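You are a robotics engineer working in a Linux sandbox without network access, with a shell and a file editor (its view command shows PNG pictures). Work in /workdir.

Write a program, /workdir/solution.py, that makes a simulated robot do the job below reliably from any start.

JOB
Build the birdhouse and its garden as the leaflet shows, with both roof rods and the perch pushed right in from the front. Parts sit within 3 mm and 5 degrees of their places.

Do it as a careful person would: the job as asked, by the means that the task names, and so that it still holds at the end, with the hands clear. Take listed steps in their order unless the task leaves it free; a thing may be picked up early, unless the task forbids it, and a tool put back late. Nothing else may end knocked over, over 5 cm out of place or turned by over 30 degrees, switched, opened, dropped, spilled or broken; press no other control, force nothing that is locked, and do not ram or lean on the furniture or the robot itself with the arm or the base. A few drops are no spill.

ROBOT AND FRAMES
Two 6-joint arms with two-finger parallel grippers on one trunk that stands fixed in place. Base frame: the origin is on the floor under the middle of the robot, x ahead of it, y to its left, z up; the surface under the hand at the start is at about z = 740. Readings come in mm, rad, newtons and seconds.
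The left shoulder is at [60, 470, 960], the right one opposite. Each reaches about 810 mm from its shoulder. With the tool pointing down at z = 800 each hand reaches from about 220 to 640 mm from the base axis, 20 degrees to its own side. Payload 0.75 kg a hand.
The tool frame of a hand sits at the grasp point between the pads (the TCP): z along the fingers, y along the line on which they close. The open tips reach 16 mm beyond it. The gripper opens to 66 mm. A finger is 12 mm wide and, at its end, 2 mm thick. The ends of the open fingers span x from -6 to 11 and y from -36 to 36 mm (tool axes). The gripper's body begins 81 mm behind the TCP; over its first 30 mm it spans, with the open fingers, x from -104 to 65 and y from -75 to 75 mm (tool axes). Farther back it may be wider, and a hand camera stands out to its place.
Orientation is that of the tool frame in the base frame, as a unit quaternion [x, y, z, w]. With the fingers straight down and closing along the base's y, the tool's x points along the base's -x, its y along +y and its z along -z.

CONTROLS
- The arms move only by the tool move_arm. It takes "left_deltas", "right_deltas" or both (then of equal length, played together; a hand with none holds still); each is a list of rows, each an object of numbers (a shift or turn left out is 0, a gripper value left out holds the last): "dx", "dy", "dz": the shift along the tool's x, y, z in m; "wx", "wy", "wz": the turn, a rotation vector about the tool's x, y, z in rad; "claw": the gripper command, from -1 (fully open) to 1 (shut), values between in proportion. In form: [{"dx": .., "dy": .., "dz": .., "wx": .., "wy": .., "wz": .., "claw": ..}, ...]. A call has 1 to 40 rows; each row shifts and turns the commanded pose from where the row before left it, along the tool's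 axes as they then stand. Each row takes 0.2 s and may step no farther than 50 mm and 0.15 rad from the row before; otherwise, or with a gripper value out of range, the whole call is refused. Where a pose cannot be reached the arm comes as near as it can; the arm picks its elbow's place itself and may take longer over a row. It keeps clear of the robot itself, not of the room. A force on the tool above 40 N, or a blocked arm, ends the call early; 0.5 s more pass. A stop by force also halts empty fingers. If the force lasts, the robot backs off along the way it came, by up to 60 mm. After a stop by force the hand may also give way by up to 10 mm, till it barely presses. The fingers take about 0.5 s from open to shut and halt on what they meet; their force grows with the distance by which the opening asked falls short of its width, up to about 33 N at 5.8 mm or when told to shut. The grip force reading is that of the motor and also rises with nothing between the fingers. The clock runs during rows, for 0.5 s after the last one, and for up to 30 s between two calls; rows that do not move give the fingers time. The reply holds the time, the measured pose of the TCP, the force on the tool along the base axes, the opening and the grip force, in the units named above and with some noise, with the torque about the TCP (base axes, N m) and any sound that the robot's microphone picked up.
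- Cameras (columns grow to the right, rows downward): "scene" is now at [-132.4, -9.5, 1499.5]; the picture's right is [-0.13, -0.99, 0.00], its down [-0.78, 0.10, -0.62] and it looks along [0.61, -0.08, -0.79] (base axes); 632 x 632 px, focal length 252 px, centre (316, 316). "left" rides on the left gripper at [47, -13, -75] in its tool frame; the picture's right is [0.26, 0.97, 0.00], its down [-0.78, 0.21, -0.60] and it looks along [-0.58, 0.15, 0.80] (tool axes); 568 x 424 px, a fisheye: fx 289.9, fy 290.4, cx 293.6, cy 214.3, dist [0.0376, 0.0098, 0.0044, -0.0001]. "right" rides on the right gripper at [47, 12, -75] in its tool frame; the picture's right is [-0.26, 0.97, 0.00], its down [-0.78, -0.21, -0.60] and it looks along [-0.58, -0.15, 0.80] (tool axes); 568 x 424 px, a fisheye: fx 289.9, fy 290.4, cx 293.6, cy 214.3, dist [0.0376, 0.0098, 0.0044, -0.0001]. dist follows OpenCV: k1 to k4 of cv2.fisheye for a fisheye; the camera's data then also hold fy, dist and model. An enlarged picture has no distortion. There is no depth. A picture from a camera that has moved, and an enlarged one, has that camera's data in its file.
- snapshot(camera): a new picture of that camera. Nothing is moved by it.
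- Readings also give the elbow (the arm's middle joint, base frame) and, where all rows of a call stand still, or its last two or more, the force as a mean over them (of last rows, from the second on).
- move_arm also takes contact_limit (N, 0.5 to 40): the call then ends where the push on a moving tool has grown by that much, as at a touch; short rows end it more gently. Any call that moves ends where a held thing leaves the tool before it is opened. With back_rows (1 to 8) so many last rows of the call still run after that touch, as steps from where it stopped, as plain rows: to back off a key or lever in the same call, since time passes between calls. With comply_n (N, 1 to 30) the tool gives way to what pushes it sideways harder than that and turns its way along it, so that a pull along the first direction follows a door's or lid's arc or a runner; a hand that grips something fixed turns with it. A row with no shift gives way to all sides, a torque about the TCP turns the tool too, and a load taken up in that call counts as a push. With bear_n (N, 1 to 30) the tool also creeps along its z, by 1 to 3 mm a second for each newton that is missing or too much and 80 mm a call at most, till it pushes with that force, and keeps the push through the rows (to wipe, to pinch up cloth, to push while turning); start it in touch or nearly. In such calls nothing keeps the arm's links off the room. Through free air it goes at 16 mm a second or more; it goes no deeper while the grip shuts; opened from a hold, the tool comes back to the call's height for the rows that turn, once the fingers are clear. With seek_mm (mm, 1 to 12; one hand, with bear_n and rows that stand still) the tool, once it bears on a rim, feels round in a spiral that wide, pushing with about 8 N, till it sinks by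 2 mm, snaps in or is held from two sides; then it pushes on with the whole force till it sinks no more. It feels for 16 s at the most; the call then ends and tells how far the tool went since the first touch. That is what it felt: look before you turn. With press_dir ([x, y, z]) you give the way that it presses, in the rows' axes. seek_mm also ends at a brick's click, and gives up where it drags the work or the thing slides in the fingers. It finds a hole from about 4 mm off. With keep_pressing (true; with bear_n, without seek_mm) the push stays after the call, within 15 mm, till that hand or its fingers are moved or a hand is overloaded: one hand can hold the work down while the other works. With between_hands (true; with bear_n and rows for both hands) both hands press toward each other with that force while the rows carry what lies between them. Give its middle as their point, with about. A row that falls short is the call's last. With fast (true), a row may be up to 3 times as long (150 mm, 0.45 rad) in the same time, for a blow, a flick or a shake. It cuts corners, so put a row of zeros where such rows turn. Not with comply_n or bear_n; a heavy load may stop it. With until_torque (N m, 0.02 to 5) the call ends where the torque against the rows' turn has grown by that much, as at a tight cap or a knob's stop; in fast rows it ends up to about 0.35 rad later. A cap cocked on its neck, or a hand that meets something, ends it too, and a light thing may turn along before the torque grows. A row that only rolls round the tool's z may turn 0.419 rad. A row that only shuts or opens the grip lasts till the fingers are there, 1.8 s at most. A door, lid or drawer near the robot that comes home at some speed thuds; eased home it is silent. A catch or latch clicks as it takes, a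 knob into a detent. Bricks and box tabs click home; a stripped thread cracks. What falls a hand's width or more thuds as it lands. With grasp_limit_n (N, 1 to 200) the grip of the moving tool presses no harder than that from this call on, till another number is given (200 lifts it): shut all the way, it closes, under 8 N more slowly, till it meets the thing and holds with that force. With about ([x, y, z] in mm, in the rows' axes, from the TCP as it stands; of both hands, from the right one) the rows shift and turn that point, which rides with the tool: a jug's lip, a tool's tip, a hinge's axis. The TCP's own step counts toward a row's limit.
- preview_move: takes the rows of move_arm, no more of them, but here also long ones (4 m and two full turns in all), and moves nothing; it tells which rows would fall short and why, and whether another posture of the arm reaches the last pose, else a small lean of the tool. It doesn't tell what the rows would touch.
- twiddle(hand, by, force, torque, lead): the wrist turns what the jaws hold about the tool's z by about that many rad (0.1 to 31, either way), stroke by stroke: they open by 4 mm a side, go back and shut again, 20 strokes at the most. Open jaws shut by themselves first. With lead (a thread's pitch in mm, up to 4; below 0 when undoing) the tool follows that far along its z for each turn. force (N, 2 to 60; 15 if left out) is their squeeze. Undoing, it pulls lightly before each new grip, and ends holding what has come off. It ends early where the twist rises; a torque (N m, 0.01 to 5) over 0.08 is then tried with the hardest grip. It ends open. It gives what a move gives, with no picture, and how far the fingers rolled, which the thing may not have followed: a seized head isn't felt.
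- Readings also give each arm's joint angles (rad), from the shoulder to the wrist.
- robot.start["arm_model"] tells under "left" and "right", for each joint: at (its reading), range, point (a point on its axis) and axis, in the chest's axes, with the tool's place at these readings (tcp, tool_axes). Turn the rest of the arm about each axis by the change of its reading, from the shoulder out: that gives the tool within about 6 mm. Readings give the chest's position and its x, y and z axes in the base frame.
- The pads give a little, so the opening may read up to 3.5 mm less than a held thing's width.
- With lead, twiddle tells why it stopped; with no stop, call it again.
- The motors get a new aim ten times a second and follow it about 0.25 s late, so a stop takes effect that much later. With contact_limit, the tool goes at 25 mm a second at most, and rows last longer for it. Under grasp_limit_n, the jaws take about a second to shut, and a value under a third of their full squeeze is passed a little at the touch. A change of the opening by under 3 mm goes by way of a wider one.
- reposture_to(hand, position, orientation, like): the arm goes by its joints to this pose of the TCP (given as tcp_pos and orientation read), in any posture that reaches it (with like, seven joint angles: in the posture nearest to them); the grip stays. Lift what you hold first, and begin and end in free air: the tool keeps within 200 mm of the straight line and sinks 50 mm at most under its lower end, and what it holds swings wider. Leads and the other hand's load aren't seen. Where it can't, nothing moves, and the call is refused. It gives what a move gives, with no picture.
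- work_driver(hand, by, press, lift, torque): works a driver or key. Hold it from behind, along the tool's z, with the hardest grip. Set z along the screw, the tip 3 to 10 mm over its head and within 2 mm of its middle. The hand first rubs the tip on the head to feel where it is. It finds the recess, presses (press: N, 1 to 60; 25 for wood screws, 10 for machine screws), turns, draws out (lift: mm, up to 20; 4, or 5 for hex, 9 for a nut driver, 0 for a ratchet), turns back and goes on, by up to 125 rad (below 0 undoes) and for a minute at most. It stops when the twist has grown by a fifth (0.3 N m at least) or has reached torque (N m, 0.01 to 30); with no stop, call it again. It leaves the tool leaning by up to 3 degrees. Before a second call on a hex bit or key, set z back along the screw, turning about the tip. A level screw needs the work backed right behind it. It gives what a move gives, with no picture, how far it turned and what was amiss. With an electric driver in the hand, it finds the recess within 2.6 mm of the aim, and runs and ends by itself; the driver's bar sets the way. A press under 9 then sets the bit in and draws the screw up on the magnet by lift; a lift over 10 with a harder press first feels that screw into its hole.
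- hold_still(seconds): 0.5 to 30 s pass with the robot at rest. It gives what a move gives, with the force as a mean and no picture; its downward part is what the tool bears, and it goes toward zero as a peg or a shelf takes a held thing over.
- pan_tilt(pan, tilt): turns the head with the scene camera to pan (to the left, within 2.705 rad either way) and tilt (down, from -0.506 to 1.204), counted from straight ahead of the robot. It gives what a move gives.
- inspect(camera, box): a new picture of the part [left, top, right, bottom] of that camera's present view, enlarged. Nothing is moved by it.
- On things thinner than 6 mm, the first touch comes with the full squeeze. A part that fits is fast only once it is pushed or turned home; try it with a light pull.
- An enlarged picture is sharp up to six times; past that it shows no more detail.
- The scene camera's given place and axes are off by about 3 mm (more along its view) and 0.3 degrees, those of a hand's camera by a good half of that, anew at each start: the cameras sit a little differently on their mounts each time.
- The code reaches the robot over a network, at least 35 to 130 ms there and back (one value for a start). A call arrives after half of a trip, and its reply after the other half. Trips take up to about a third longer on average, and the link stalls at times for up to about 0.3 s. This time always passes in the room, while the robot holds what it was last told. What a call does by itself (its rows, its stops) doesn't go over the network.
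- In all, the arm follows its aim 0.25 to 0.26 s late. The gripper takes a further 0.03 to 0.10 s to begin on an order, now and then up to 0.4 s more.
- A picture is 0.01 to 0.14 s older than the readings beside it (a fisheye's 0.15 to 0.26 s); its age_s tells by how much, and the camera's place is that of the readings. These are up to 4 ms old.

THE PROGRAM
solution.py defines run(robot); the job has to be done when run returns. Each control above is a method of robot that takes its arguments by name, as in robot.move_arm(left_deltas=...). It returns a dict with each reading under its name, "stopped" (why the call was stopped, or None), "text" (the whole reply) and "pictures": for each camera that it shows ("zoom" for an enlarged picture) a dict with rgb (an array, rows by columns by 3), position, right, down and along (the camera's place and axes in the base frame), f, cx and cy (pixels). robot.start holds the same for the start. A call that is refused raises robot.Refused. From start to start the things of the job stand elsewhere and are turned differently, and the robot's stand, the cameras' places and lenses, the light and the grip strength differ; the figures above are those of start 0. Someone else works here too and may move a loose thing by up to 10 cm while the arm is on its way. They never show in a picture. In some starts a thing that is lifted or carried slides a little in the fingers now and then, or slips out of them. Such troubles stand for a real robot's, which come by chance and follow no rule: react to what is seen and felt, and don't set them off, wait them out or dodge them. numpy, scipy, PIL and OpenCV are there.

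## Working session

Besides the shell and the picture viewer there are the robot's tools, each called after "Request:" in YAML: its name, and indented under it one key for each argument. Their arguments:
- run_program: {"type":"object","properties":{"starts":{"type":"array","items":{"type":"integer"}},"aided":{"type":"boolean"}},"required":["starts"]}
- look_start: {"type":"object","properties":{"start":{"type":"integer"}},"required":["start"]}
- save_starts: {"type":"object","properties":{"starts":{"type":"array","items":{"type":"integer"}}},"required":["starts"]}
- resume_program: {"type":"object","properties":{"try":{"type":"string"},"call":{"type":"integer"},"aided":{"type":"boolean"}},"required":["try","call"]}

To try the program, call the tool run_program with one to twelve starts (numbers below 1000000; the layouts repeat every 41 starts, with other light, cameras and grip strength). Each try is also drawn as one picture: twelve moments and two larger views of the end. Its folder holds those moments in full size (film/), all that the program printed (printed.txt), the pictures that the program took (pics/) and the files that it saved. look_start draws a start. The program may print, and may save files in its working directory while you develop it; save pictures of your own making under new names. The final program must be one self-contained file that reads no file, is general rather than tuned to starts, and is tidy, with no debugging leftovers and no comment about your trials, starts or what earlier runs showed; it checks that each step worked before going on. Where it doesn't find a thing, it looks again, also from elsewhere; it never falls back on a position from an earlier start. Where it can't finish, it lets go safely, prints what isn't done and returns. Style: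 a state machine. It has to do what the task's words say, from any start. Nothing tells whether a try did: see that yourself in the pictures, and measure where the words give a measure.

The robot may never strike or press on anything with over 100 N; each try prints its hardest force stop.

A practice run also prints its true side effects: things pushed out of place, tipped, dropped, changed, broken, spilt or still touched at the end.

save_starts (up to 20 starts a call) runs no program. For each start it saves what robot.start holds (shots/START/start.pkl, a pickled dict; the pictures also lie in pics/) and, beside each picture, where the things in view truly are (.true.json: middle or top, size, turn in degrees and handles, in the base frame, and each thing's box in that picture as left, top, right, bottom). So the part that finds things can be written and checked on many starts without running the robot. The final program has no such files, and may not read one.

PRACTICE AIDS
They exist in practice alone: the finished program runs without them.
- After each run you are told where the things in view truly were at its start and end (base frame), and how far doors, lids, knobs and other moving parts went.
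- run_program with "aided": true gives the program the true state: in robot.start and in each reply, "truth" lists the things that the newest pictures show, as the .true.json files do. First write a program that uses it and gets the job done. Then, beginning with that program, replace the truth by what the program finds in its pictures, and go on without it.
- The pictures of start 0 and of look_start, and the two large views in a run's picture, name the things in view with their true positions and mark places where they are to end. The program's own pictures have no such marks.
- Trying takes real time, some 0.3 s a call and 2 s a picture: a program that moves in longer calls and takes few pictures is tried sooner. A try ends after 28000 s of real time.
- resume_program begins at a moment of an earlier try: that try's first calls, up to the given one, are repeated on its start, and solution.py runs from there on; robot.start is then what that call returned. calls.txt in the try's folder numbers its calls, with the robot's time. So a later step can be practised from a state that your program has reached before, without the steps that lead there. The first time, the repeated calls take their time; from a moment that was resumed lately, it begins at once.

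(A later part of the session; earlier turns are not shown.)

```bash
cd /workdir && cat src/d_vision.py
```

```text
# ---------------------------------------------------------------- seeing

# Each paint in good light, and how much darker and brighter it may look.
PAINTS = {ROBOT: ((58, 59, 59), 0.1, 1.7), CLOTH: ((180, 174, 208), 0.4, 1.5), LAWN: ((144, 203, 126), 0.3, 1.45),
          BURNT: ((95, 69, 53), 0.1, 1.35), BIRCH: ((215, 195, 142), 0.35, 1.45), OAK: ((190, 155, 108), 0.45, 1.45),
          TEAL: ((66, 190, 195), 0.25, 1.45), RED: ((185, 65, 66), 0.35, 1.55), WHITE: ((235, 237, 227), 0.4, 1.3),
          YELLOW: ((250, 218, 56), 0.35, 1.35), BLUE: ((61, 115, 207), 0.3, 1.5), PINK: ((245, 160, 192), 0.4, 1.35),
          LEAF: ((58, 150, 84), 0.25, 1.4), PRINT: ((240, 245, 237), 0.55, 1.3)}


def colour_table():
    """How well each colour, at 64 levels a channel, passes for each paint: 0 to 1."""
    def chroma(rgb):
        level = np.log(rgb + 20.0)
        return level - level.mean(-1, keepdims=True), level.mean(-1)

    tint, light = chroma(np.indices((64, 64, 64), np.float32).reshape(3, -1).T * 4 + 2)
    table = np.zeros((len(tint), len(PAINTS) + 1), np.float32)
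    for paint, (rgb, darkest, brightest) in PAINTS.items():
        for gain in np.geomspace(darkest, brightest, 12):
            own_tint, own_light = chroma(np.minimum(np.array(rgb) * gain, 255))
            error, depth = tint - own_tint, norm(own_tint)
            along = error @ unit(own_tint)
            misfit = (((error ** 2).sum(1) - along ** 2) / (0.045 + 0.13 * depth) ** 2
                      + (along / (0.045 + 0.27 * depth)) ** 2 + ((light - own_light) / 0.15) ** 2)
            table[:, paint] = np.maximum(table[:, paint], (1 + misfit / 5) ** -3)
    return np.minimum(1.4 * table / (table.max(1, keepdims=True) + 0.03), 1)


COLOUR_TABLE = colour_table()


def picture_pose(picture):
    rotation = Rotation.from_matrix(np.c_[picture["right"], picture["down"], picture["along"]])
    return pose(picture["position"], rotation.as_matrix())


class Camera(Body):
    """A camera with its lens and its colour cast."""

    def __init__(self, name, picture, parent, local):
        super().__init__(name, None, parent, local)
        self.lens = picture
        self.size = np.array(picture["rgb"].shape[1::-1])
        self.balance = np.ones(3, np.float32)
        self.find_balance(picture)

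    def find_balance(self, picture):
        """Sets the gains that give the tablecloth its own colour."""
        table = np.array([(x, y, TABLE_Z) for x in range(280, 640, 8) for y in range(-420, 480, 8)])
        spots = self.pixels(carry(inverse(picture_pose(picture)), table)).astype(int)
        spots = spots[((spots >= 0) & (spots < self.size)).all(1)]
        rgb = cv2.blur(picture["rgb"], (3, 3))[spots[:, 1], spots[:, 0]] + 1.0
        ratio = rgb / PAINTS[CLOTH][0]
        ratio /= ratio.mean(1, keepdims=True)
        cloth = (np.abs(ratio - 1).max(1) < 0.16) & (rgb.min(1) > 100) & (rgb.max(1) < 252)
        if cloth.sum() > 100:
            self.balance = (1 / np.median(ratio[cloth], 0)).astype(np.float32)

    def pixels(self, points):
        """Where points of the camera's frame lie in its plain picture."""
        lens = self.lens
        if "dist" in lens:
            off = norm(points[..., :2]) + 1e-9
            angle = np.minimum(np.arctan2(off, points[..., 2]), 1.5)
            flat = points[..., :2] * (angle * np.polyval([*lens["dist"][::-1], 1], angle ** 2) / off)[..., None]
        else:
            flat = points[..., :2] / np.maximum(points[..., 2:], 1)
        return flat * (lens["f"], lens.get("fy", lens["f"])) + (lens["cx"], lens["cy"])

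    def box(self, points, margin):
        """The square of the plain picture around these points, with a margin in mm."""
        local = carry(inverse(self.pose), points)
        spots, rim = self.pixels(local), (margin * self.lens["f"] / norm(local))[:, None]
        low, high = np.clip((spots - rim).min(0), 0, self.size), np.clip((spots + rim).max(0), 0, self.size)
        half = np.clip(np.max(high - low), self.size[0] / 7, self.size[1]) / 2
        middle = np.clip((low + high) / 2, half, self.size - half)
        return [float(value) for value in (*(middle - half), *(middle + half))]


class View:
    """An enlarged picture, which has no distortion, and the camera that took it."""

    def __init__(self, picture, camera):
        self.camera, self.focal = camera, picture["f"]
        self.centre = np.array([picture["cx"], picture["cy"]]) - 0.5
        self.size = np.array(picture["rgb"].shape[1::-1])
        self.rgb = cv2.GaussianBlur(picture["rgb"].astype(np.float32), (0, 0), 0.8)
        self.raw = picture["rgb"]  #DBG
        balanced = np.where(self.rgb > 251, 255, np.minimum(self.rgb * camera.balance, 255))
        self.codes = (balanced / 4).astype(np.int32) @ np.array([4096, 64, 1], np.int32)

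    def pixels(self, local):
        return local[..., :2] / np.maximum(local[..., 2:], 1) * self.focal + self.centre

    def inside(self, pixels, margin=0):
        return ((pixels >= margin) & (pixels <= self.size - 1 - margin)).all(-1)

    def rays(self, pixels):
        return unit(np.c_[(pixels - self.centre) / self.focal, np.ones(len(pixels))] @ self.camera.pose[:3, :3].T)

    def likeness(self, pixels, paints):
        """How well the picture passes for these paints at these pixels."""
        cells = np.clip(np.rint(pixels), 0, self.size - 1).astype(int)
        return COLOUR_TABLE[self.codes[cells[..., 1], cells[..., 0]], paints]

    def colours(self, pixels):
        return cv2.remap(self.rgb, pixels.astype(np.float32), None, cv2.INTER_LINEAR, borderMode=cv2.BORDER_REPLICATE)


class Edges:
    """The points on things' edges that a view should show, with the paints on their two sides."""

    def __init__(self, world, view, things):
        self.view = view
        to_camera = inverse(view.camera.pose)
        found = []
        for index, thing in enumerate(things):
            shape, frame = thing.shape, to_camera @ thing.pose
            points = carry(frame, shape.edge_points)
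            facing = (shape.edge_normals * (points @ frame[:3, :3])[:, None]).sum(2) < 0
            sharp = shape.edge_contrast | (shape.edge_normals.prod(1).sum(1) < 0.8)
            keep = ((facing[:, 0] != facing[:, 1]) | (facing[:, 0] & sharp)) & (points[:, 2] > 25)
            keep &= view.inside(view.pixels(points), 5)
            points, steps = points[keep], shape.edge_steps[keep] @ frame[:3, :3].T
            along = view.pixels(points + steps / 2) - view.pixels(points - steps / 2)
            keep = np.diff(np.floor(np.cumsum(np.minimum(norm(along) / 5, 1))), prepend=0) > 0
            found.append((points[keep], unit(along[keep])[:, ::-1] * (1, -1), np.full(keep.sum(), index)))
        points, normals, owners = (np.concatenate(column) for column in zip(*found))
        pixels, distance = view.pixels(points), norm(points)
        probes = pixels[:, None] + normals[:, None] * np.array([-3, -0.05, 0.05, 3])[:, None]
        depth, paint = (values.reshape(-1, 4) for values in
                        world.cast(view.camera.pose[:3, 3], view.rays(probes.reshape(-1, 2))))
        keep = (np.abs(depth[:, 1:3].min(1) - distance) < 1) & (paint[:, 0] == paint[:, 1]) & (paint[:, 2] == paint[:, 3])
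        keep &= (paint[:, 1] != paint[:, 2]) | (np.abs(depth[:, 1] - depth[:, 2]) > 4)
        self.points, self.pixels, self.normals = points[keep], pixels[keep], normals[keep]
        self.owners, self.paints = owners[keep], paint[keep, 1:3]
        self.tolerance = np.hypot(0.55, 0.13 * view.focal / self.points[:, 2])

    def slopes(self, body, things):
        """Pixels that each point moves across its edge for a small step of the body."""
        sign = np.array([body in thing.chain() for thing in things], int) - (body in self.view.camera.chain())
        depth = self.points[:, 2:]
        push = np.c_[self.normals, -(self.normals * self.points[:, :2] / depth).sum(1)] * self.view.focal / depth
        step = adjoint(inverse(self.view.camera.pose) @ body.pose)
        return sign[self.owners, None] * np.c_[push, np.cross(self.points, push)] @ step

    def candidates(self, reach, most=5):
        """Offsets and merits of the likeliest edges in the picture across each point."""
        if not len(reach):
            return np.zeros((0, most)), np.zeros((0, most))
        view, limit = self.view, int(reach.max()) + 3
        offsets = np.arange(-limit, limit + 1)
        line = self.pixels[:, None] + self.normals[:, None] * offsets[:, None]
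        aside = (self.normals[:, ::-1] * (1, -1))[:, None]
        before, on, after = view.colours(line - aside), view.colours(line), view.colours(line + aside)
        mean = (before + on + after) / 3
        rise = norm(mean[:, 2:] - mean[:, :-2])
        low, top, high = rise[:, :-2], rise[:, 1:-1], rise[:, 2:]
        row, column = np.nonzero((top > low) & (top >= high) & (top > 4) & (np.abs(offsets[2:-2]) <= reach[:, None]))
        low, top, high = low[row, column], top[row, column], high[row, column]
        offset = offsets[column + 2] + (low - high) / (low - 2 * top + high) / 2
        contrast = (top / (mean[row, column + 2].mean(1) + 50)) ** 2
        askew = norm(after[row, column + 2] - before[row, column + 2]) / top
        merit = contrast / (contrast + 0.006) * np.exp(-(askew / 0.5) ** 2)
        for side, sign in enumerate((-1, 1)):
            spot = self.pixels[row] + self.normals[row] * (offset + 2.4 * sign)[:, None]
            own, other = self.paints[row, side], self.paints[row, 1 - side]
            unlike = (1 - view.likeness(spot, other)) * np.where(own == NOTHING, 1, 0.35)
            merit *= 0.15 + 0.85 * np.maximum(view.likeness(spot, own), unlike)
        merits, places = np.zeros((2, len(reach), len(offsets)))
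        merits[row, column], places[row, column] = merit, offset
        best = np.argsort(-merits, 1)[:, :most]
        return np.take_along_axis(places, best, 1), np.take_along_axis(merits, best, 1)


RANDOM = np.random.default_rng(0)
POINT_WEIGHT, CLUTTER = 0.15, 0.06


def climb(slopes, places, merits, widths, states):
    """Robust least squares from several states at once, for each set of tolerances in turn."""
    for width in widths:
        gaps = places - (states @ slopes.T)[..., None]
        pull = merits * np.exp(-0.5 * (gaps / width[:, None]) ** 2)
        support = pull.sum(2)
        scores = POINT_WEIGHT * np.log1p(support / CLUTTER).sum(1) - (states ** 2).sum(1) / 2
        scale = POINT_WEIGHT / (support + CLUTTER) / width ** 2
        information = (slopes.T * (scale * support)[:, None]) @ slopes + np.eye(slopes.shape[1])
        force = (scale * (pull * gaps).sum(2)) @ slopes - states
        states = states + np.linalg.solve(information, force[..., None])[..., 0]
    best = np.argmax(scores)
    return states[best], information[best], support[best]


def fit(world, views, things, doubts):
    """Moves the bodies in `doubts`, each within its covariance, till the things' edges match the views.

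    The bodies are settled in the order given. Each gets its new covariance; each thing gets the
    number of its edge points that should show (seen) and the share of them that do (match).
    """
    note("fit", world, views, things, doubts)  #DBG
    roots = {body: root_of(covariance * np.outer(body.freedom, body.freedom)) for body, covariance in doubts.items()}
    origins = {body: body.local for body in doubts}
    ends = np.cumsum([root.shape[1] for root in roots.values()])
    blocks = [slice(end - root.shape[1], end) for end, root in zip(ends, roots.values())]
    state, spread = np.zeros(ends[-1]), np.eye(ends[-1])
    for attempt in range(5):
        edges = [Edges(world, view, things) for view in views]
        slopes = [np.hstack([edge.slopes(body, things) @ root for body, root in roots.items()]) for edge in edges]
        places, merits = (np.vstack(column) for column in zip(*[
            edge.candidates(np.minimum(3 * norm(slope @ spread) + 7, 70)) for edge, slope in zip(edges, slopes)]))
        slopes, tolerance = np.vstack(slopes), np.concatenate([edge.tolerance for edge in edges])
        places += (slopes @ state)[:, None]
        before = state.copy()
        for block in [block for block in blocks if attempt == 0 and slopes[:, block].any()]:
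            own, later = norm(slopes[:, block]), norm(slopes[:, block.stop:])
            states = np.tile(state[:block.stop], (14 if own.max(initial=0) > 2.5 else 1, 1))
            states[1:, block] = RANDOM.normal(size=states[1:, block].shape)
            widths = [np.sqrt(tolerance ** 2 + later ** 2 + (share * own) ** 2) for share in 0.7 ** np.arange(1, 12)]
            state[:block.stop] = climb(slopes[:, :block.stop], places, merits, widths, states)[0]
        widths = [tolerance * factor for factor in (3, 2.3, 1.7, 1.3, 1, 1, 1)]
        state, information, support = climb(slopes, places, merits, widths, state[None])
        spread = np.linalg.cholesky(np.linalg.inv(information))
        for (body, root), block in zip(roots.items(), blocks):
            body.local = origins[body] @ nudge(root @ state[block])
            body.covariance = root @ spread[block] @ (root @ spread[block]).T
        if np.abs(slopes @ (state - before) / tolerance).max(initial=0) < 3:
            break
    owners = np.concatenate([edge.owners for edge in edges])
    worth = np.concatenate([np.where(edge.paints[:, 0] == edge.paints[:, 1], 0.3, 1) for edge in edges])
    for index, thing in enumerate(things):
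        own = owners == index
        thing.seen = worth[own].sum()
        thing.match = (worth * np.minimum(support / 0.3, 1))[own].sum() / max(thing.seen, 1)
    note("fitted", world, views, things, doubts, edges, support, state, blocks)  #DBG


class Search:
    """Scores poses of a body by the colours that one view shows where the things' surfaces would lie."""

    CELL = 3

    def __init__(self, world, view, body, things):
        self.world, self.view, self.body, self.things = world, view, body, things
        self.eye = view.camera.pose[:3, 3]
        self.cells = np.stack(np.meshgrid(*[np.arange(0, n + self.CELL, self.CELL) for n in view.size]), -1)
        depth, paint = world.cast(self.eye, view.rays(self.cells.reshape(-1, 2)), things)
        self.depth, self.paint = depth.reshape(self.cells.shape[:2]), paint.reshape(self.cells.shape[:2])
        self.explained = np.full(self.depth.shape, 0.4)
        for paint in np.unique(self.paint):
            area = ndimage.binary_dilation(self.paint == paint)
            likeness = 0.8 if paint == PRINT else view.likeness(self.cells, paint)
            self.explained = np.maximum(self.explained, area * likeness)

    def surface(self, count):
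        """So many points of the things' surfaces, as in Shape.skin, in the body's frame."""
        found = []
        for thing in self.things:
            frame = inverse(self.body.pose) @ thing.pose
            points, normals, paints, areas = thing.shape.skin()
            found.append((carry(frame, points), normals @ frame[:3, :3].T, paints, areas))
        columns = [np.concatenate(column) for column in zip(*found)]
        keep = RANDOM.permutation(len(columns[0]))[:count]
        return [column[keep] for column in columns]

    def scores(self, poses, surface):
        """For each pose the matching area that it adds to the picture, and the area that it shows."""
        view = self.view
        points, normals, paints, areas = surface
        if self.body in view.camera.chain():
            poses = self.body.pose @ inverse(poses) @ self.body.pose
        frames = inverse(view.camera.pose) @ poses
        local = carry(frames, points)
        pixels, distance = view.pixels(local), norm(local)
        column, row = np.moveaxis(np.rint(np.clip(pixels, 0, view.size - 1) / self.CELL).astype(int), -1, 0)
        facing = np.maximum(-(normals @ np.swapaxes(frames[:, :3, :3], 1, 2) * local).sum(2), 0) / distance
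        shown = areas * facing * view.inside(pixels) * (distance < self.depth[row, column] + 8) * (local[..., 2] > 20)
        return (shown * (view.likeness(pixels, paints) - self.explained[row, column])).sum(1), shown.sum(1)

    def unhidden(self, frame, surface):
        """The part of the surface that the things do not hide from each other at this pose."""
        if self.body not in self.view.camera.chain():
            self.body.put(frame)
        way = carry(self.body.pose, surface[0]) - self.eye
        others = [body for body in self.world.known() + self.world.links if body not in self.things]
        keep = self.world.cast(self.eye, unit(way), others)[0] > norm(way) - 3
        return [column[keep] for column in surface]

    def best(self, poses, covariance, leads=4):
        """Improves the best of the poses by random steps; gives them with their scores, best first."""
        surface, root = self.surface(400), root_of(covariance)
        scores = np.concatenate([self.scores(part, surface)[0] for part in np.array_split(poses, len(poses) // 500 + 1)])
        surface, results = self.surface(1500), []
        for _ in range(leads):
            frame = poses[np.argmax(scores)]
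            steps = step_of(inverse(frame) @ poses)
            scores[(norm(steps[:, :3]) < 25) & (norm(steps[:, 3:]) < 0.5)] = -np.inf
            for share in 0.72 ** np.arange(8):
                steps = np.vstack([np.zeros(6), RANDOM.normal(size=(70, root.shape[1])) @ root.T * share])
                trials = about(place_of(frame, self.body.shape.middle), nudge(steps)) @ frame
                gains, shown = self.scores(trials, self.unhidden(frame, surface))
                frame = trials[np.argmax(gains)]
            results.append((gains.max(), gains.max() / (0.6 * shown[np.argmax(gains)] + 1), frame))
        return sorted(results, key=lambda result: -result[0])

    def guesses(self, stances, count=2500):
        """Poses, turned at random from the stances, that put a painted point on a pixel of its colour."""
        points, _, paints, _ = self.surface(1500)
        bright = [paint for paint in np.unique(paints) if paint not in (BURNT, OAK, LEAF)] or [OAK]
        spots = self.eye + self.view.rays(self.cells.reshape(-1, 2)) * self.depth.reshape(-1, 1)
        near = ((spots[:, :2] > WORK_LOW) & (spots[:, :2] < WORK_HIGH + (150, 0))).all(1)
        found = []
        for paint in bright:
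            gain = np.maximum(self.view.likeness(self.cells, paint) - self.explained, 0).ravel() ** 3 * near + 1e-9
            number = count // len(bright)
            rays = self.view.rays(self.cells.reshape(-1, 2)[RANDOM.choice(len(gain), number, p=gain / gain.sum())])
            poses = turn(Z, RANDOM.uniform(-np.pi, np.pi, number)) @ RANDOM.choice(stances, number)
            marks = (poses[:, :3, :3] @ RANDOM.choice(points[paints == paint], number)[..., None])[..., 0] + poses[:, :3, 3]
            found.append(pose(self.eye + rays * ((marks[:, 2] - self.eye[2]) / rays[:, 2])[:, None] - marks) @ poses)
        return np.concatenate(found)
```

```bash
cd /workdir && cat exp/dev.py build.py tools/lg.py tools/events.py
```

```text
import os; os.environ['OPENBLAS_NUM_THREADS']='1'
import sol,dbg,traceback,cv2
cv2.setNumThreads(1)
said=[]
sol.print=lambda *a: said.append(' '.join(map(str,a)))
RESUME=None
STOP=None
def hook(job,state):
    if STOP and state=='choose' and all(s.done for s in job.seats if STOP in s.name): raise SystemExit('stop')
def run(robot):
    r=dbg.Counting(robot);dbg.S['hook']=hook;job=None
    try:
        if RESUME:
            job=dbg.load(RESUME);_,n,state=os.path.basename(RESUME)[:-4].split('_',2);r.calls=int(n)
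            job.run(getattr(job,state))
        else:
            job=sol.Job(r);job.run(job.survey)
    except BaseException as e:
        dbg.log('CRASH',traceback.format_exc());print('CRASH',repr(e))
    print('done',sum(s.done for s in job.seats),'setbacks',len(said),said[-1:] )
import glob,sys,re
def text(final=False):
    out=[]
    for f in sorted(glob.glob('/workdir/src/*.py')):
        out.append(open(f).read().strip('\n'))
    s='\n\n\n'.join(out)+'\n'
    if final: s='\n'.join(l for l in s.split('\n') if not l.rstrip().endswith('#DBG'))
    return s
HEAD="""import sys,signal,os,threading,faulthandler
def _stop(*a): raise SystemExit('watchdog')
try: signal.signal(signal.SIGALRM,_stop); signal.alarm(%d)
except ValueError: pass
faulthandler.dump_traceback_later(%d+20,exit=True,file=open('hang.txt','w'))
"""
if __name__=='__main__':
    mode=sys.argv[1] if len(sys.argv)>1 else 'lib'
    limit=int(sys.argv[2]) if len(sys.argv)>2 else 300
    open('/workdir/tools/sol.py','w').write(text())
    head=HEAD%(limit,limit)+"sys.path.insert(0,'/workdir/tools')\n"
    if mode=='final': open('/workdir/solution.py','w').write(text(True))
    elif mode=='dev': open('/workdir/solution.py','w').write(head+"from sol import *\n")
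    elif mode!='lib': open('/workdir/solution.py','w').write(head+open(mode).read())
# lg.py RUN_START regex [t0 t1] [width]   (sim clock range), e.g. lg.py 018_6 'miss|peck' 340 436
import sys,re
r,k=sys.argv[1].split('_');pat=sys.argv[2]
t0,t1=(float(sys.argv[3]),float(sys.argv[4])) if len(sys.argv)>4 else (-1,1e9)
w=int(sys.argv[5]) if len(sys.argv)>5 else 140
AB=[('entrance gable','EG'),('plain gable','PG'),('second ','2'),('first ','1'),('roof panel','RP'),('glide off by','g'),(' holder','H'),(' tulip','T'),('right','R'),('left','L')]
for l in open(f'/workdir/runs/{r}_start{k}/log.txt'):
    m=re.match(r'\[ *(\d+) +(\d+)\] *(.*)',l)
    if not m:
        if 'CRASH' in pat: print(l.rstrip()[:w])
        continue
    if t0<=int(m[2])<=t1 and re.search(pat,m[3]):
        s=re.sub(r' +',' ',m[3]).replace('[ ','[').replace(' ]',']')
        s=re.sub(r'-?\d+\.\d+',lambda x:'%.1f'%float(x[0]) if not re.search('found|find|review',m[3]) else x[0],s)
        for a,b in AB: s=s.replace(a,b)
        print(m[2],s[:w])
# events.py RUN : per start, the odd things
import sys,re,glob,numpy as np
def nums(s): return np.array([float(x) for x in re.findall(r'-?\d+\.?\d*',s)])
for d in sorted(sum((glob.glob(f'/workdir/runs/{r}_start*') for r in sys.argv[1:]),[])):
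    out=[];pad=None;first=False;last=''
    for l in open(d+'/log.txt'):
        m=re.match(r'\[ *(\d+) +(\d+)\] *(.*)',l)
        if not m: continue
        t,s=m[2],m[3];e=None
        if s.startswith('plan'):
            pad=nums(s.split('pad')[1])[:3];first=True;c=nums(s.split('cost')[1])[0];what=s[5:].split(' ->')[0]
        elif s.startswith('miss') and first:
            first=False;v=nums(s[s.index('['):])
            if v[2]>3 or v[1]>6: e='slid(%s %.0fmm %.0fd)'%(what,v[1],v[2])
        elif s.startswith('surprise') and np.linalg.norm(nums(s))>6: e='surp(%s %.0f)'%(what,np.linalg.norm(nums(s)))
        elif s.startswith('peck') and nums(s)[1]==3: e='pecks(%s)'%what
        elif s.startswith('STATE pass_on'): e='pass(%s)'%what
        elif s.startswith('LEANS') and 'True' in s: e='lean'
        elif s.startswith('SETBACK'): e='!'+s[8:75]
        elif s.startswith('SAYS'): e='says:'+(s[5:60] if 'reach' not in s else 'reach '+s.split(': ')[-1][:30])
        elif s.startswith(('REPOS','CRASH')): e=s[:9]
        elif s.startswith('review') and nums(s)[1]<0.3: e='gone(%s)'%re.sub(r' [\d.]+','',s[14:])
        elif s.startswith('route short') and nums(s)[0]>4: e='route%.0f'%nums(s)[0]
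        if e and e!=last: out.append(t+':'+e);last=e
    print(d.split('/')[-1].replace('_start','_'),m[1]+'s',' '.join(out)[:900])
```

```bash
cd /workdir && sed -n 175,319p src/b_shapes.py
```

```text
        ray, reach, paint = (np.concatenate(column) for column in zip(*hits))
        order = np.argsort(-reach)
        order = order[reach[order] > 0]
        depth[near[ray[order]]], colour[near[ray[order]]] = reach[order], paint[order]
        return depth, colour

    def distance(self, points):
        """Signed distance of points; only roughly where it is over 12 mm."""
        if self.field is None:
            pitch = max(1.0, self.radius / 60)
            grid = np.meshgrid(*[np.arange(a - 14, b + 14 + pitch, pitch) for a, b in zip(self.low, self.high)],
                               indexing="ij")
            nodes = np.stack(grid, -1).reshape(-1, 3)
            values = np.min([solid.distance(nodes) for solid in self.solids], 0)
            self.field = (pitch, values.reshape(grid[0].shape).astype(np.float32))
        pitch, values = self.field
        result = norm(np.maximum(np.abs(points - self.middle) - (self.high - self.low) / 2, 0))
        near = result < 12
        result[near] = ndimage.map_coordinates(values, ((points[near] - self.low + 14) / pitch).T, order=1)
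        return result


class Body:
    """A rigid thing: its pose within its parent and the covariance of that pose."""

    def __init__(self, name, shape=None, parent=None, local=None):
        self.name, self.shape, self.parent, self.local = name, shape, parent, local
        self.covariance = np.zeros((6, 6))
        self.seen, self.match, self.sighted = 0.0, 0.0, None
        self.freedom = np.r_[1, 1, 1, np.ones(3) if shape is None else 1 - shape.axis]

    @property
    def pose(self):
        return self.local if self.parent is None else self.parent.pose @ self.local

    @property
    def known(self):
        return all(link.local is not None for link in self.chain())

    @property
    def middle(self):
        return place_of(self.pose, self.shape.middle)

    def chain(self):
        return [self] + ([] if self.parent is None else self.parent.chain())

    def put(self, frame):
        self.local = frame if self.parent is None else inverse(self.parent.pose) @ frame

    def attach(self, parent):
        frame, self.parent = self.pose, parent
        self.put(frame)


# ---------------------------------------------------------------- the kit

PITCH = 40 * DEG
APEX = 92 + 55 * np.tan(PITCH)
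FRONT_Y, BACK_Y, HOUSE_Y = -17.0, 77.0, 30.0
FLOOR_THICKNESS = 18.0
EYE_HEIGHT = 9.7


def slope(side):
    """The frame at the foot of a gable's lug: z out of the roof, y to the back."""
    return shift(z=APEX) @ turn(Y, side * PITCH) @ shift(x=side * 47)


def gable_shape(entrance):
    holes = [circle(0, 80, 16, 28), circle(0, 44, 4.15)] if entrance else []
    solids = [board(mirrored([(55, 0), (55, 92), (4.2, 134.6), (3.3, 120)]), BIRCH, holes)]
    for side in (-1, 1):
        solids += tab(28 * side, 22)
        solids.append(Solid(rectangle(0, 8, 20, 16), -3, 3, BIRCH, holes=[circle(0, EYE_HEIGHT, 3.55)],
                            frame=slope(side) @ UPRIGHT))
        solids.append(Solid(circle(0, EYE_HEIGHT, 4, 6), -2.98, 2.98, BURNT, holes=[circle(0, EYE_HEIGHT, 3.5)],
                            frame=slope(side) @ UPRIGHT))
        solids.append(Solid(rectangle(0, 0, 20, 6), 16, 20, BIRCH, frame=slope(side), top=rectangle(0, 0, 14, 3)))
    if entrance:
        solids.append(Solid(mirrored([(14, 32), (24, 60), (24, 94), (12, 106)]), 3, 9, YELLOW, BURNT, holes, UPRIGHT))
    return Shape(solids)


def fence_shape():
    half = [(30, 0), (30, 30), (24, 38), (18, 30), (18, 26), (14, 26), (14, 30), (8, 38), (2, 30), (2, 26)]
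    return Shape([board(mirrored(half), WHITE, [rectangle(x, 14, 4, 12) for x in (-16, 0, 16)])] + tab(0, 30), 2)


def floor_shape():
    holes = []
    for side in (-1, 1):
        holes += [rectangle(28 * side, FRONT_Y, 22.3, 6.3), rectangle(28 * side, BACK_Y, 22.3, 6.3),
                  rectangle(52 * side, HOUSE_Y, 6.3, 44.3), rectangle(48 * side, -93, 30.3, 6.3),
                  circle(60 * side, -58, 4.15)]
    return Shape([Solid(rectangle(0, 0, 170, 210), -9, 0, LAWN, BURNT, holes),
                  Solid(rectangle(0, 0, 170, 210), -FLOOR_THICKNESS, -9, BURNT)], 3.5)


def rest_shape():
    solids = [block((-65, 65), (-60, 60), (0, 10), OAK)]
    for x, y, gap in [(x, y, 3.5) for x in (-45, 0) for y in (-42, 50)] + [(45, -16, 7), (45, 8, 7)]:
        fork = mirrored([(15, 10), (15, 28), (gap, 28), (gap, 25.4 - gap)])
        solids.append(Solid(fork, -4, 4, OAK, frame=shift(x, y) @ UPRIGHT))
    return Shape(solids, 4)


def holder_shape(depth, width, height, holes=()):
    pits = [Solid(circle(0, y, 4.15), height - 1, height + 0.02, BURNT) for y in holes]
    return Shape([block((-depth / 2, depth / 2), (-width / 2, width / 2), (0, height), OAK), *pits], 5)


def tulip_shape(colour):
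    return Shape(turned([(-8, 3, -6.7, 4, BIRCH), (-6.7, 4, 0, 4, BIRCH), (0, 7.8, 6.3, 4, LEAF), (6.3, 4, 24, 4, LEAF),
                         (24, 6, 31, 11, colour), (31, 11, 43, 11, colour), (43, 11, 46, 8, colour)]), 1.5, Z)


LYING = turn(X, -np.pi / 2)
SHAPES = {
    "floor": floor_shape(),
    "plain gable": gable_shape(False),
    "entrance gable": gable_shape(True),
    "wall": Shape([board(rectangle(0, 45.5, 87, 91), TEAL, [diamond(0, 60, 22, 28)])] + tab(0, 44)),
    "ridge": Shape([board(mirrored([(42.8, 0), (43.7, 12.3), (50.3, 12.3), (51.2, 0), (65, 0), (65, 42), (55, 52)]),
                          WHITE, [diamond(x, 42, 10.5, 12) for x in (-26, 0, 26)])]),
    "roof": Shape([board(rectangle(0, 0, 130, 84), RED, [rectangle(x, 0, 6.6, 20.8) for x in (-47, 47)])]),
    "rod": Shape(turned([(-20, 5.6, -18.5, 7, YELLOW), (-18.5, 7, 0, 7, YELLOW),
                         (0, 3, 126.5, 3, OAK), (126.5, 3, 128, 2, OAK)], LYING), 2, Y),
    "perch": Shape(turned([(-40, 5.1, -38.5, 6.5, BLUE), (-38.5, 6.5, 0, 6.5, BLUE),
                           (0, 4, 14.5, 4, OAK), (14.5, 4, 16, 3, OAK)], LYING), 1.5, Y),
    "fence": fence_shape(),
    "pink tulip": tulip_shape(PINK),
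    "yellow tulip": tulip_shape(YELLOW),
    "wall holder": holder_shape(150, 210, 15),
    "roof holder": holder_shape(160, 160, 19),
    "garden holder": holder_shape(60, 200, 15, (25, 75)),
    "rod rest": rest_shape(),
    "leaflet": Shape([block((0, 4), (-210, 210), (0, 297), PRINT, frame=turn(Y, 28 * DEG))], 10),
}


def lying(shape):
    """The poses, but for place and heading, in which a part lies on the table."""
    angles = [84 * DEG] if shape.axis[2] else [0] if shape.axis[1] else [np.pi / 2, -np.pi / 2]
    frames = turn(X, angles) @ pose(-shape.middle)
    return shift(z=TABLE_Z - carry(frames, shape.edge_points)[..., 2].min(1)) @ frames
```

```bash
cd /workdir && grep -n "^def \|^class \|^[A-Z]" src/a_geometry.py | tr '\n' ';' ; echo; sed -n 1,20p src/a_geometry.py; cat tools/dbg.py | head -120
```

```text
3:Every thing on the table has a model whose edges are fitted to the scene and;6:Lengths are in mm, angles in rad, and poses are 4 x 4 matrices.;19:DEG = np.pi / 180;20:X, Y, Z = np.eye(3);21:TABLE_Z = 740.0;26:def pose(position=(0, 0, 0), rotation=np.eye(3)):;35:def shift(x=0.0, y=0.0, z=0.0):;39:def spin(vector):;45:def turn(axis, angle):;51:def inverse(frame):;56:def nudge(step):;62:def step_of(frame):;68:def carry(frame, points):;73:def place_of(frame, point):;77:def norm(vector):;81:def unit(vector):;86:def axes(z, x):;93:def about(point, frame):;98:def adjoint(frame):;107:def doubt(millimetres, degrees, pivot=(0, 0, 0)):;113:def flat_doubt(millimetres, degrees):;117:def root_of(covariance):;125:def between(start, end, millimetres, radians):;132:def heading(frame):;136:def flattened(frame):;
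"""Builds the birdhouse kit and its garden with two soft arms.

Every thing on the table has a model whose edges are fitted to the scene and
hand pictures. The same fits calibrate the arms while they work. A state
machine takes each part through finding, picking, inserting and checking.
Lengths are in mm, angles in rad, and poses are 4 x 4 matrices.
"""
import contextlib
import functools
import itertools
from collections import Counter, namedtuple

import cv2
import numpy as np
from scipy import ndimage
from scipy.spatial.transform import Rotation
from dbg import note, log  #DBG

DEG = np.pi / 180
X, Y, Z = np.eye(3)
import os,pickle,time,numpy as np,cv2,io
S=dict(n=0,dir='dbg',dump=True,echo=False,t0=time.time(),last=None,draw=True,clock=0.0)
np.set_printoptions(precision=2,suppress=True,linewidth=200)
def fmt(a):
    if isinstance(a,(float,np.floating)): return '%.2f'%a
    return str(a)
def log(*a):
    s='[%4.0f %4.0f] '%(time.time()-S['t0'],S['clock'])+' '.join(fmt(x) for x in a)
    if S['echo']: print(s)
    else:
        with open('log.txt','a') as f: f.write(s+'\n')
class P(pickle.Pickler):
    def persistent_id(s,o):
        import sol
        if isinstance(o,Counting): return 'ROBOT'
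        if isinstance(o,sol.Shape):
            for k,v in sol.SHAPES.items():
                if v is o: return k
    def reducer_override(s,o):
        import sol
        if isinstance(o,sol.View):
            return mkview,(cv2.imencode('.jpg',o.raw,[cv2.IMWRITE_JPEG_QUALITY,97,cv2.IMWRITE_JPEG_SAMPLING_FACTOR,cv2.IMWRITE_JPEG_SAMPLING_FACTOR_444])[1],o.focal,o.centre,o.camera)
        if isinstance(o,sol.Camera): o.lens={k:v for k,v in o.lens.items() if k!='rgb'}
        return NotImplemented
def mkview(j,f,c,cam):
    import sol
    return sol.View(dict(rgb=cv2.imdecode(j,1),f=f,cx=c[0]+.5,cy=c[1]+.5),cam)
class U(pickle.Unpickler):
    def persistent_load(s,k):
        import sol
        return S.get('robot') if k=='ROBOT' else sol.SHAPES[k]
def load(f): return U(open(f,'rb')).load()
def save(f,o):
    with open(f,'wb') as h: P(h).dump(o)
def overlay(views,edges,support):
    ims=[];k=0
    for v,e in zip(views,edges):
        im=v.raw.copy()
        for p,n,s in zip(e.pixels,e.normals,support[k:k+len(e.pixels)]):
            t=n[::-1]*(1,-1)*1.2
            cv2.line(im,tuple(np.round((p-t)*16).astype(int)),tuple(np.round((p+t)*16).astype(int)),(0,0,255) if s>0.25 else (255,0,255) if s>0.08 else (255,0,0),1,cv2.LINE_AA,4)
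        k+=len(e.pixels); ims.append(cv2.resize(im,(568,568),interpolation=cv2.INTER_AREA) if im.shape[:2]!=(568,568) else im)
    return np.hstack(ims)
def note(what,*a):
    import sol
    os.makedirs(S['dir'],exist_ok=True)
    if what=='fit':
        S['n']+=1;S['t']=time.process_time();S['before']={b:b.local for b in a[3]}
        if S['dump']: save('%s/%03d.pkl'%(S['dir'],S['n']),a)
    elif what=='fitted':
        world,views,things,doubts,edges,support,state,blocks=a
        mv=[]
        for b,bl in zip(doubts,blocks):
            d=sol.step_of(sol.inverse(S['before'][b])@b.local)
            if sol.norm(state[bl])>1.5 or sol.norm(d[:3])>1: mv.append('%s %.1fmm %.1fd (%.1fs)'%(b.name,sol.norm(d[:3]),sol.norm(d[3:])/sol.DEG,sol.norm(state[bl])))
        log('  fit %d %.1fs'%(S['n'],time.process_time()-S['t']),' '.join('%s %d/%d%%'%(t.name,t.seen,t.match*100) for t in things if t.seen>0),'| moved',', '.join(mv))
        if S['draw']:
            im=overlay(views,edges,support);cv2.putText(im,str(S['n']),(4,16),0,0.6,(255,255,0),2);S['last']=im
            if S['dump']: cv2.imwrite('%s/%03d.jpg'%(S['dir'],S['n']),im[...,::-1],[cv2.IMWRITE_JPEG_QUALITY,90])
    elif what=='save': save('%s/%s.pkl'%(S['dir'],a[0]),a[1])
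    elif what=='row':
        with open('%s/%s.rows'%(S['dir'],a[0]),'ab') as f: pickle.dump(a[1],f)
    elif what=='clock': S['clock']=a[0]
def rows(f):
    out=[]
    with open(f,'rb') as h:
        while True:
            try: out.append(pickle.load(h))
            except EOFError: return out
def wire(W,v,scale=1.0):
    import sol
    n=(v.size*scale).astype(int)
    u=np.stack(np.meshgrid(np.arange(n[0]),np.arange(n[1])),-1).reshape(-1,2)
    d,k=W.cast(v.camera.pose[:3,3],v.rays((u+1.0)/scale-.5));k=k.reshape(n[::-1]);d=np.minimum(d.reshape(n[::-1]),3000)
    im=cv2.resize(v.raw,tuple(n),interpolation=cv2.INTER_CUBIC)
    e=(k!=np.roll(k,1,0))|(k!=np.roll(k,1,1))|(cv2.Laplacian(d,-1)>d/v.focal/scale*0.7)
    im[e]=(im[e]*0.4+np.array((0,0,150))).astype(np.uint8);return im
_note=note
def note(what,*a):
    if what=='reply':
        for l in a[0]['text'].split('\n'):
            if l.strip() and not l.startswith(('left_','right_','clock','chest','head pan','left joints','right joints','stops so far')): log('  SAYS',l[:300])
    else: _note(what,*a)
_note2=note
def note(what,*a):
    import sol
    if what=='quiet': S['quiet']=a[0]
    elif what in('fit','fitted') and S.get('quiet'): pass
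    elif what=='find':
        S['nf']=S.get('nf',0)+1
        if S['dump']: os.makedirs(S['dir'],exist_ok=True);save('%s/find_%03d_%d.pkl'%(S['dir'],S['n']+1,S['nf']),a)
    elif what=='plan': log('  plan',plantext(a[0]))
    elif what=='state':
        r=S.get('robot');n=r.calls if r else 0
        log('STATE',a[1],'call',n);os.makedirs(S['dir'],exist_ok=True)
        save('%s/job_%03d_%s.pkl'%(S['dir'],n,a[1]),a[0])
        if S.get('hook'): S['hook'](*a)
    else: _note2(what,*a)
def plantext(p):
    import sol
    if p is None: return 'NONE'
    t=p.part.pose@p.grip
    return '%s -> %s %s cost %.1f pad %s z %s xz %.1f flip %d'%(p.part.name,p.seat.name if hasattr(p.seat,'name') else len(p.seat),p.arm.side,p.cost,sol.place_of(p.grip,sol.PAD).round(),t[:3,2],t[2,0],p.flip)
class Counting:
    def __init__(s,r,calls=0): s.r=r;s.calls=calls;S['robot']=s
    def __getattr__(s,k):
        v=getattr(s.r,k)
        if k in('start','Refused') or not callable(v): return v
        def f(**kw):
            s.calls+=1
            return v(**kw)
        return f
```

```bash
cd /workdir && python3 tools/lg.py 020_4 'plan .*rod|SETBACK' | head -20; python3 tools/lg.py 020_4 'miss .*rod|peck|glide' 560 720 150 | head -70
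```

```text
373 plan 1rod -> R rod R cost 0.4 pad [1. -10. 3.] z [-0.1 0.7 -0.7] xz -0.7 flip 1
487 SETBACK place the 1rod does not go in
580 SETBACK place the 1rod does not go in
600 SETBACK place the 1rod is not seen where it should be
600 SETBACK place the 1rod is not seen where it should be
600 SETBACK place the 1rod is not seen where it should be
600 SETBACK place the 1rod is not seen where it should be
600 SETBACK place the 1rod is not seen where it should be
600 SETBACK place the 1rod is not seen where it should be
600 SETBACK place the 1rod is not seen where it should be
600 SETBACK place the 1rod is not seen where it should be
560 g [-0.5 -0.5 -0.8] [0.6 1.6 -2.9] 12.5
562 g [-0.1 -0.1 -0.3] [0.6 1. -2.7] 12.5
563 g [-1.8 0.2 -0.1] [-1.2 -0.1 -1.8] 12.5
563 peck 19 7 [15.8 1.0 0.2]
563 miss R rod [18.0 1.1 0.5] [0.0 -18.0 -0.5 0.1 -0.2 0.5] pad [-0.7 -10.2 2.6]
566 g [0.9 -0.4 -0.1] [1.7 0.7 -2.4] 12.5
566 miss R rod [19.4 0.9 0.4] [0.2 -19.4 -0.2 -0.1 -0.1 0.4] pad [-0.7 -10.4 2.7]
568 g [0.7 -0.3 0.8] [1.3 3.9 -3.4] 12.5
570 g [-0.0 -1.1 -0.3] [0.6 -2.4 -1.9] 12.5
571 g [-0.2 0.2 0.9] [2. 2.8 -3.3] 12.5
573 g [-1.2 -0.2 -0.4] [-0.7 -1.2 -2.2] 12.5
573 peck 19 8 [15.2 0.7 0.1]
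573 miss R rod [17.8 0.8 0.1] [0.2 -17.8 -0.5 -0.1 -0.3 0.0] pad [-0.7 -10.2 2.7]
575 g [0.6 0.7 0.9] [1.7 0.7 -2.4] 12.5
575 miss R rod [18.9 1.1 0.3] [-0.3 -18.9 -0.2 -0.3 -0.1 0.1] pad [-0.8 -10.4 2.7]
577 g [1.5 0.9 0.5] [1.6 3.9 -3.4] 12.5
579 g [-0.4 -0.1 -0.5] [1.8 4.3 -2.7] 12.5
580 g [-1.9 0.1 -0.4] [-0.9 -0.5 -1.4] 12.5
580 peck 19 9 [15.9 1. 0.2]
580 miss R rod [18.0 0.8 0.3] [-0.2 -18.0 -0.5 0.1 -0.2 0.2] pad [-0.7 -10.2 2.6]
585 g [1.0 0.6 0.6] [-0.5 5. -2.4] 12.5
```

```bash
cd /workdir && python3 tools/lg.py 020_4 'miss .*rod|peck|glide' 373 440 150 | head -60; for k in 2 5 7 10 11 12 13 15 16; do echo "== $k"; python3 tools/lg.py 020_$k 'peck (113|19) ' | cut -d' ' -f2-7 | tr '\n' ';'; echo; done
```

```text
373 g [-0.7 0.5 3.9] [0.1 -2.4 -0.2] 11.7
386 g [1.6 -0.0 0.0] [0.1 -0.6 -0.5] 22.6
388 g [-0.6 -0.6 -0.1] [-2.6 -2.1 -0.2] 22.6
391 g [0.7 0.5 0.1] [-0.3 0.9 -2.1] 12.5
392 g [1.4 0.6 -0.6] [1.8 0.2 -1.8] 12.5
399 miss R rod [145.4 2.5 0.7] [0.9 -145.4 6.0 -0.1 -0.2 -0.7] pad [-0.4 -9.7 2.5]
402 g [-1.3 -1.6 -1.3] [-1.2 -3.6 -2.] 12.5
402 miss R rod [117.6 1.7 0.2] [2.0 -117.6 -0.0 -0.1 -0.6 0.2] pad [-0.4 -9.8 2.6]
405 g [-0.5 1.2 0.9] [-0.9 1. -1.7] 12.5
406 g [-0.3 -0. -0.3] [0.4 0.2 -1.8] 12.5
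408 g [-0.1 -0.7 0.1] [-2. -2.4 0.] 12.5
408 peck 113 1 [108.3 0.3 0.2]
408 miss R rod [108.2 0.1 0.3] [0.6 -108.2 0.3 -0.1 -0.1 0.2] pad [-0.6 -10.3 2.8]
411 g [-0.1 -0.7 -0.4] [-1.1 -3.3 -0.6] 12.5
411 miss R rod [22.8 3.6 1.4] [0.6 -22.7 -0.1 -0.9 -0.1 -1.0] pad [-0.6 -10. 2.9]
414 g [0.1 0.3 -0.3] [0.3 -1.6 -2.6] 12.5
416 g [0.1 0.6 0.3] [1.8 1.1 -2.3] 12.5
417 g [-0.1 -0.6 -0.9] [-1.1 -2.8 -2.] 12.5
419 g [-1.0 0.6 0.5] [0.5 -1.1 -1.6] 12.5
419 peck 19 1 [14.8 0.2 0.3]
419 miss R rod [17.3 0.2 0.2] [-0.4 -17.3 -0.3 0.2 0.3 -0.1] pad [-0.6 -9.7 2.7]
422 g [0.7 -0.1 -0.9] [1.1 1.9 -3.] 12.5
422 miss R rod [18.7 1.6 0.6] [0.1 -18.7 -0.5 -0.2 0.1 -0.6] pad [-0.6 -9.9 2.9]
424 g [1.2 -0.3 -0.7] [1. 3.3 -3.2] 12.5
426 g [-1.7 -0.4 -0.3] [-0.1 1.4 -1.1] 12.5
426 peck 19 2 [15.7 0.8 0.2]
426 miss R rod [17.5 0.1 0.3] [0.2 -17.5 -0.6 0.3 0.1 0.1] pad [-0.5 -9.6 2.7]
428 g [0.2 0.6 0.4] [1.6 2. -2.7] 12.5
428 miss R rod [19.4 0.1 0.2] [-0.3 -19.4 -0.4 0.2 0.4 -0.1] pad [-0.6 -9.8 2.8]
431 g [0.4 -0.3 -0.4] [0.8 2.4 -2.3] 12.5
432 g [-0.4 -0.8 -0.9] [0.2 -0.9 -2.4] 12.5
433 g [-0.4 -0.7 -0.6] [-0.4 -1. -4.2] 12.5
435 g [-2.0 0.9 0.9] [-0.5 -1.9 -2.6] 12.5
435 peck 19 3 [15.7 2.3 0.3]
435 miss R rod [17.9 3.0 1.0] [-0.8 -17.8 -0.4 0.2 -0.1 1.0] pad [-0.5 -9.7 2.7]
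438 g [0.5 0.6 0.4] [1.5 1.9 -3.1] 12.5
439 g [-0.3 -0.0 -0.2] [0.8 1.1 -2.2] 12.5
439 miss R rod [20.0 1.0 0.2] [-0.6 -20.0 0.2 0.2 0.2 0.0] pad [-0.6 -9.9 2.8]
== 2
peck 113 1 [108.3 0.6 0.1];peck 19 1 [13.5 0.7 0.2];peck 113 1 [108.7 1.1 0.1];peck 19 1 [14.8 0.5 0.2];
== 5
peck 113 1 [109.8 1.2 0.4];peck 19 1 [14.8 0.7 0.5];peck 113 1 [109.6 0.6 0.2];peck 19 1 [14.4 0.8 0.1];
== 7
peck 113 1 [109.4 1.1 0.2];peck 19 1 [14.3 0.8 0.2];peck 113 1 [108.6 0.4 0.1];peck 19 1 [14.9 0.8 0.];
== 10
peck 113 1 [107.7 0.8 0.2];peck 19 1 [14.0 0.4 0.3];peck 113 1 [107.8 0.9 0.1];peck 19 1 [14.7 0.9 0.1];
== 11
peck 113 1 [107.7 0.2 0.1];peck 19 1 [13.4 0.6 0.1];peck 113 1 [108.4 0.5 0.2];peck 19 1 [15.2 0.6 0.1];
== 12
peck 113 1 [108.4 0.5 0.4];peck 19 1 [14.6 0.4 0.1];peck 113 1 [110.2 1.1 0.2];peck 19 1 [14.4 1.3 0.2];
== 13
peck 113 1 [108.8 0.5 0.1];peck 19 1 [14.2 0.8 0.1];peck 113 1 [108.6 0.2 0.1];peck 19 1 [14.5 0.9 0.2];
== 15
peck 113 1 [107.9 0.3 0.1];peck 19 1 [14.1 0.8 0.2];peck 113 1 [106.9 0.5 0.1];peck 19 1 [15.2 0.2 0.1];
== 16
peck 113 1 [108.2 0.4 0.2];peck 19 1 [14.3 0.3 0.1];peck 113 1 [108.6 1.2 0.1];peck 19 1 [14.8 1.5 0.1];
```

```bash
cd /workdir && cp -r src src_020 && cat tools/ed.py && ls runs/020_start4/dbg | grep job_ | tr '\n' ' ' | cut -c 600-1800; python3 tools/lg.py 020_4 'miss .*(roof|ridge|gable)|DONE' 0 380 150 | grep -B1 DONE | grep -v '^--'
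```

```text
import os
def path(f): return '/workdir/'+f if '.' in f else f'/workdir/src/{f}.py'
def sub(f,a,b,n=1):
    f=path(f);s=open(f).read(); assert s.count(a)>=1,(f,a); assert n==0 or s.count(a)==1,('many',f,a); open(f,'w').write(s.replace(a,b))
def cut(f,a,b,new):
    f=path(f);s=open(f).read();i=s.index(a);j=s.index(b,i) if b else len(s);open(f,'w').write(s[:i]+new+s[j:])
.pkl job_240_pick.pkl job_250_bring.pkl job_251_place.pkl job_267_check.pkl job_270_choose.pkl job_271_pick.pkl job_280_bring.pkl job_281_place.pkl job_295_check.pkl job_298_choose.pkl job_299_pick.pkl job_308_bring.pkl job_309_place.pkl job_416_recover.pkl job_418_bring.pkl job_418_place.pkl job_526_recover.pkl job_531_bring.pkl job_533_place.pkl job_536_recover.pkl job_538_bring.pkl job_538_place.pkl job_541_recover.pkl job_542_bring.pkl job_542_place.pkl job_545_recover.pkl job_549_bring.pkl job_549_place.pkl job_552_recover.pkl job_553_bring.pkl job_553_place.pkl job_556_recover.pkl job_557_bring.pkl job_557_place.pkl job_560_recover.pkl job_561_bring.pkl job_561_place.pkl job_564_recover.pkl job_565_bring.pkl job_565_place.pkl 
146 miss back gable [0.6 0.5 0.2] [0.1 0.4 0.6 0.2 0.1 0.1] pad [3.7 -77.4 9.7]
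146 DONE back gable
180 miss front gable [0.4 0.5 0.1] [0.2 0.4 0.4 0.0 0.0 0.1] pad [3.8 16.6 9.6]
180 DONE front gable
217 DONE L wall
256 DONE R wall
303 miss ridge [0.5 0.6 0.5] [0.4 0.1 0.4 -0.1 0.2 0.4] pad [-30.1 -3.6 -98.2]
303 DONE ridge
338 miss L RP [-0.1 0.3 0.0] [-0.3 -0.1 -0.1 -0.0 0.0 0.] pad [-29.7 -103.6 -32.3]
338 DONE L RP
373 miss R RP [0.3 0.7 0.3] [0.2 0.1 0.4 -0.0 -0.2 0.2] pad [-30.4 -98.5 38.1]
373 DONE R RP
```

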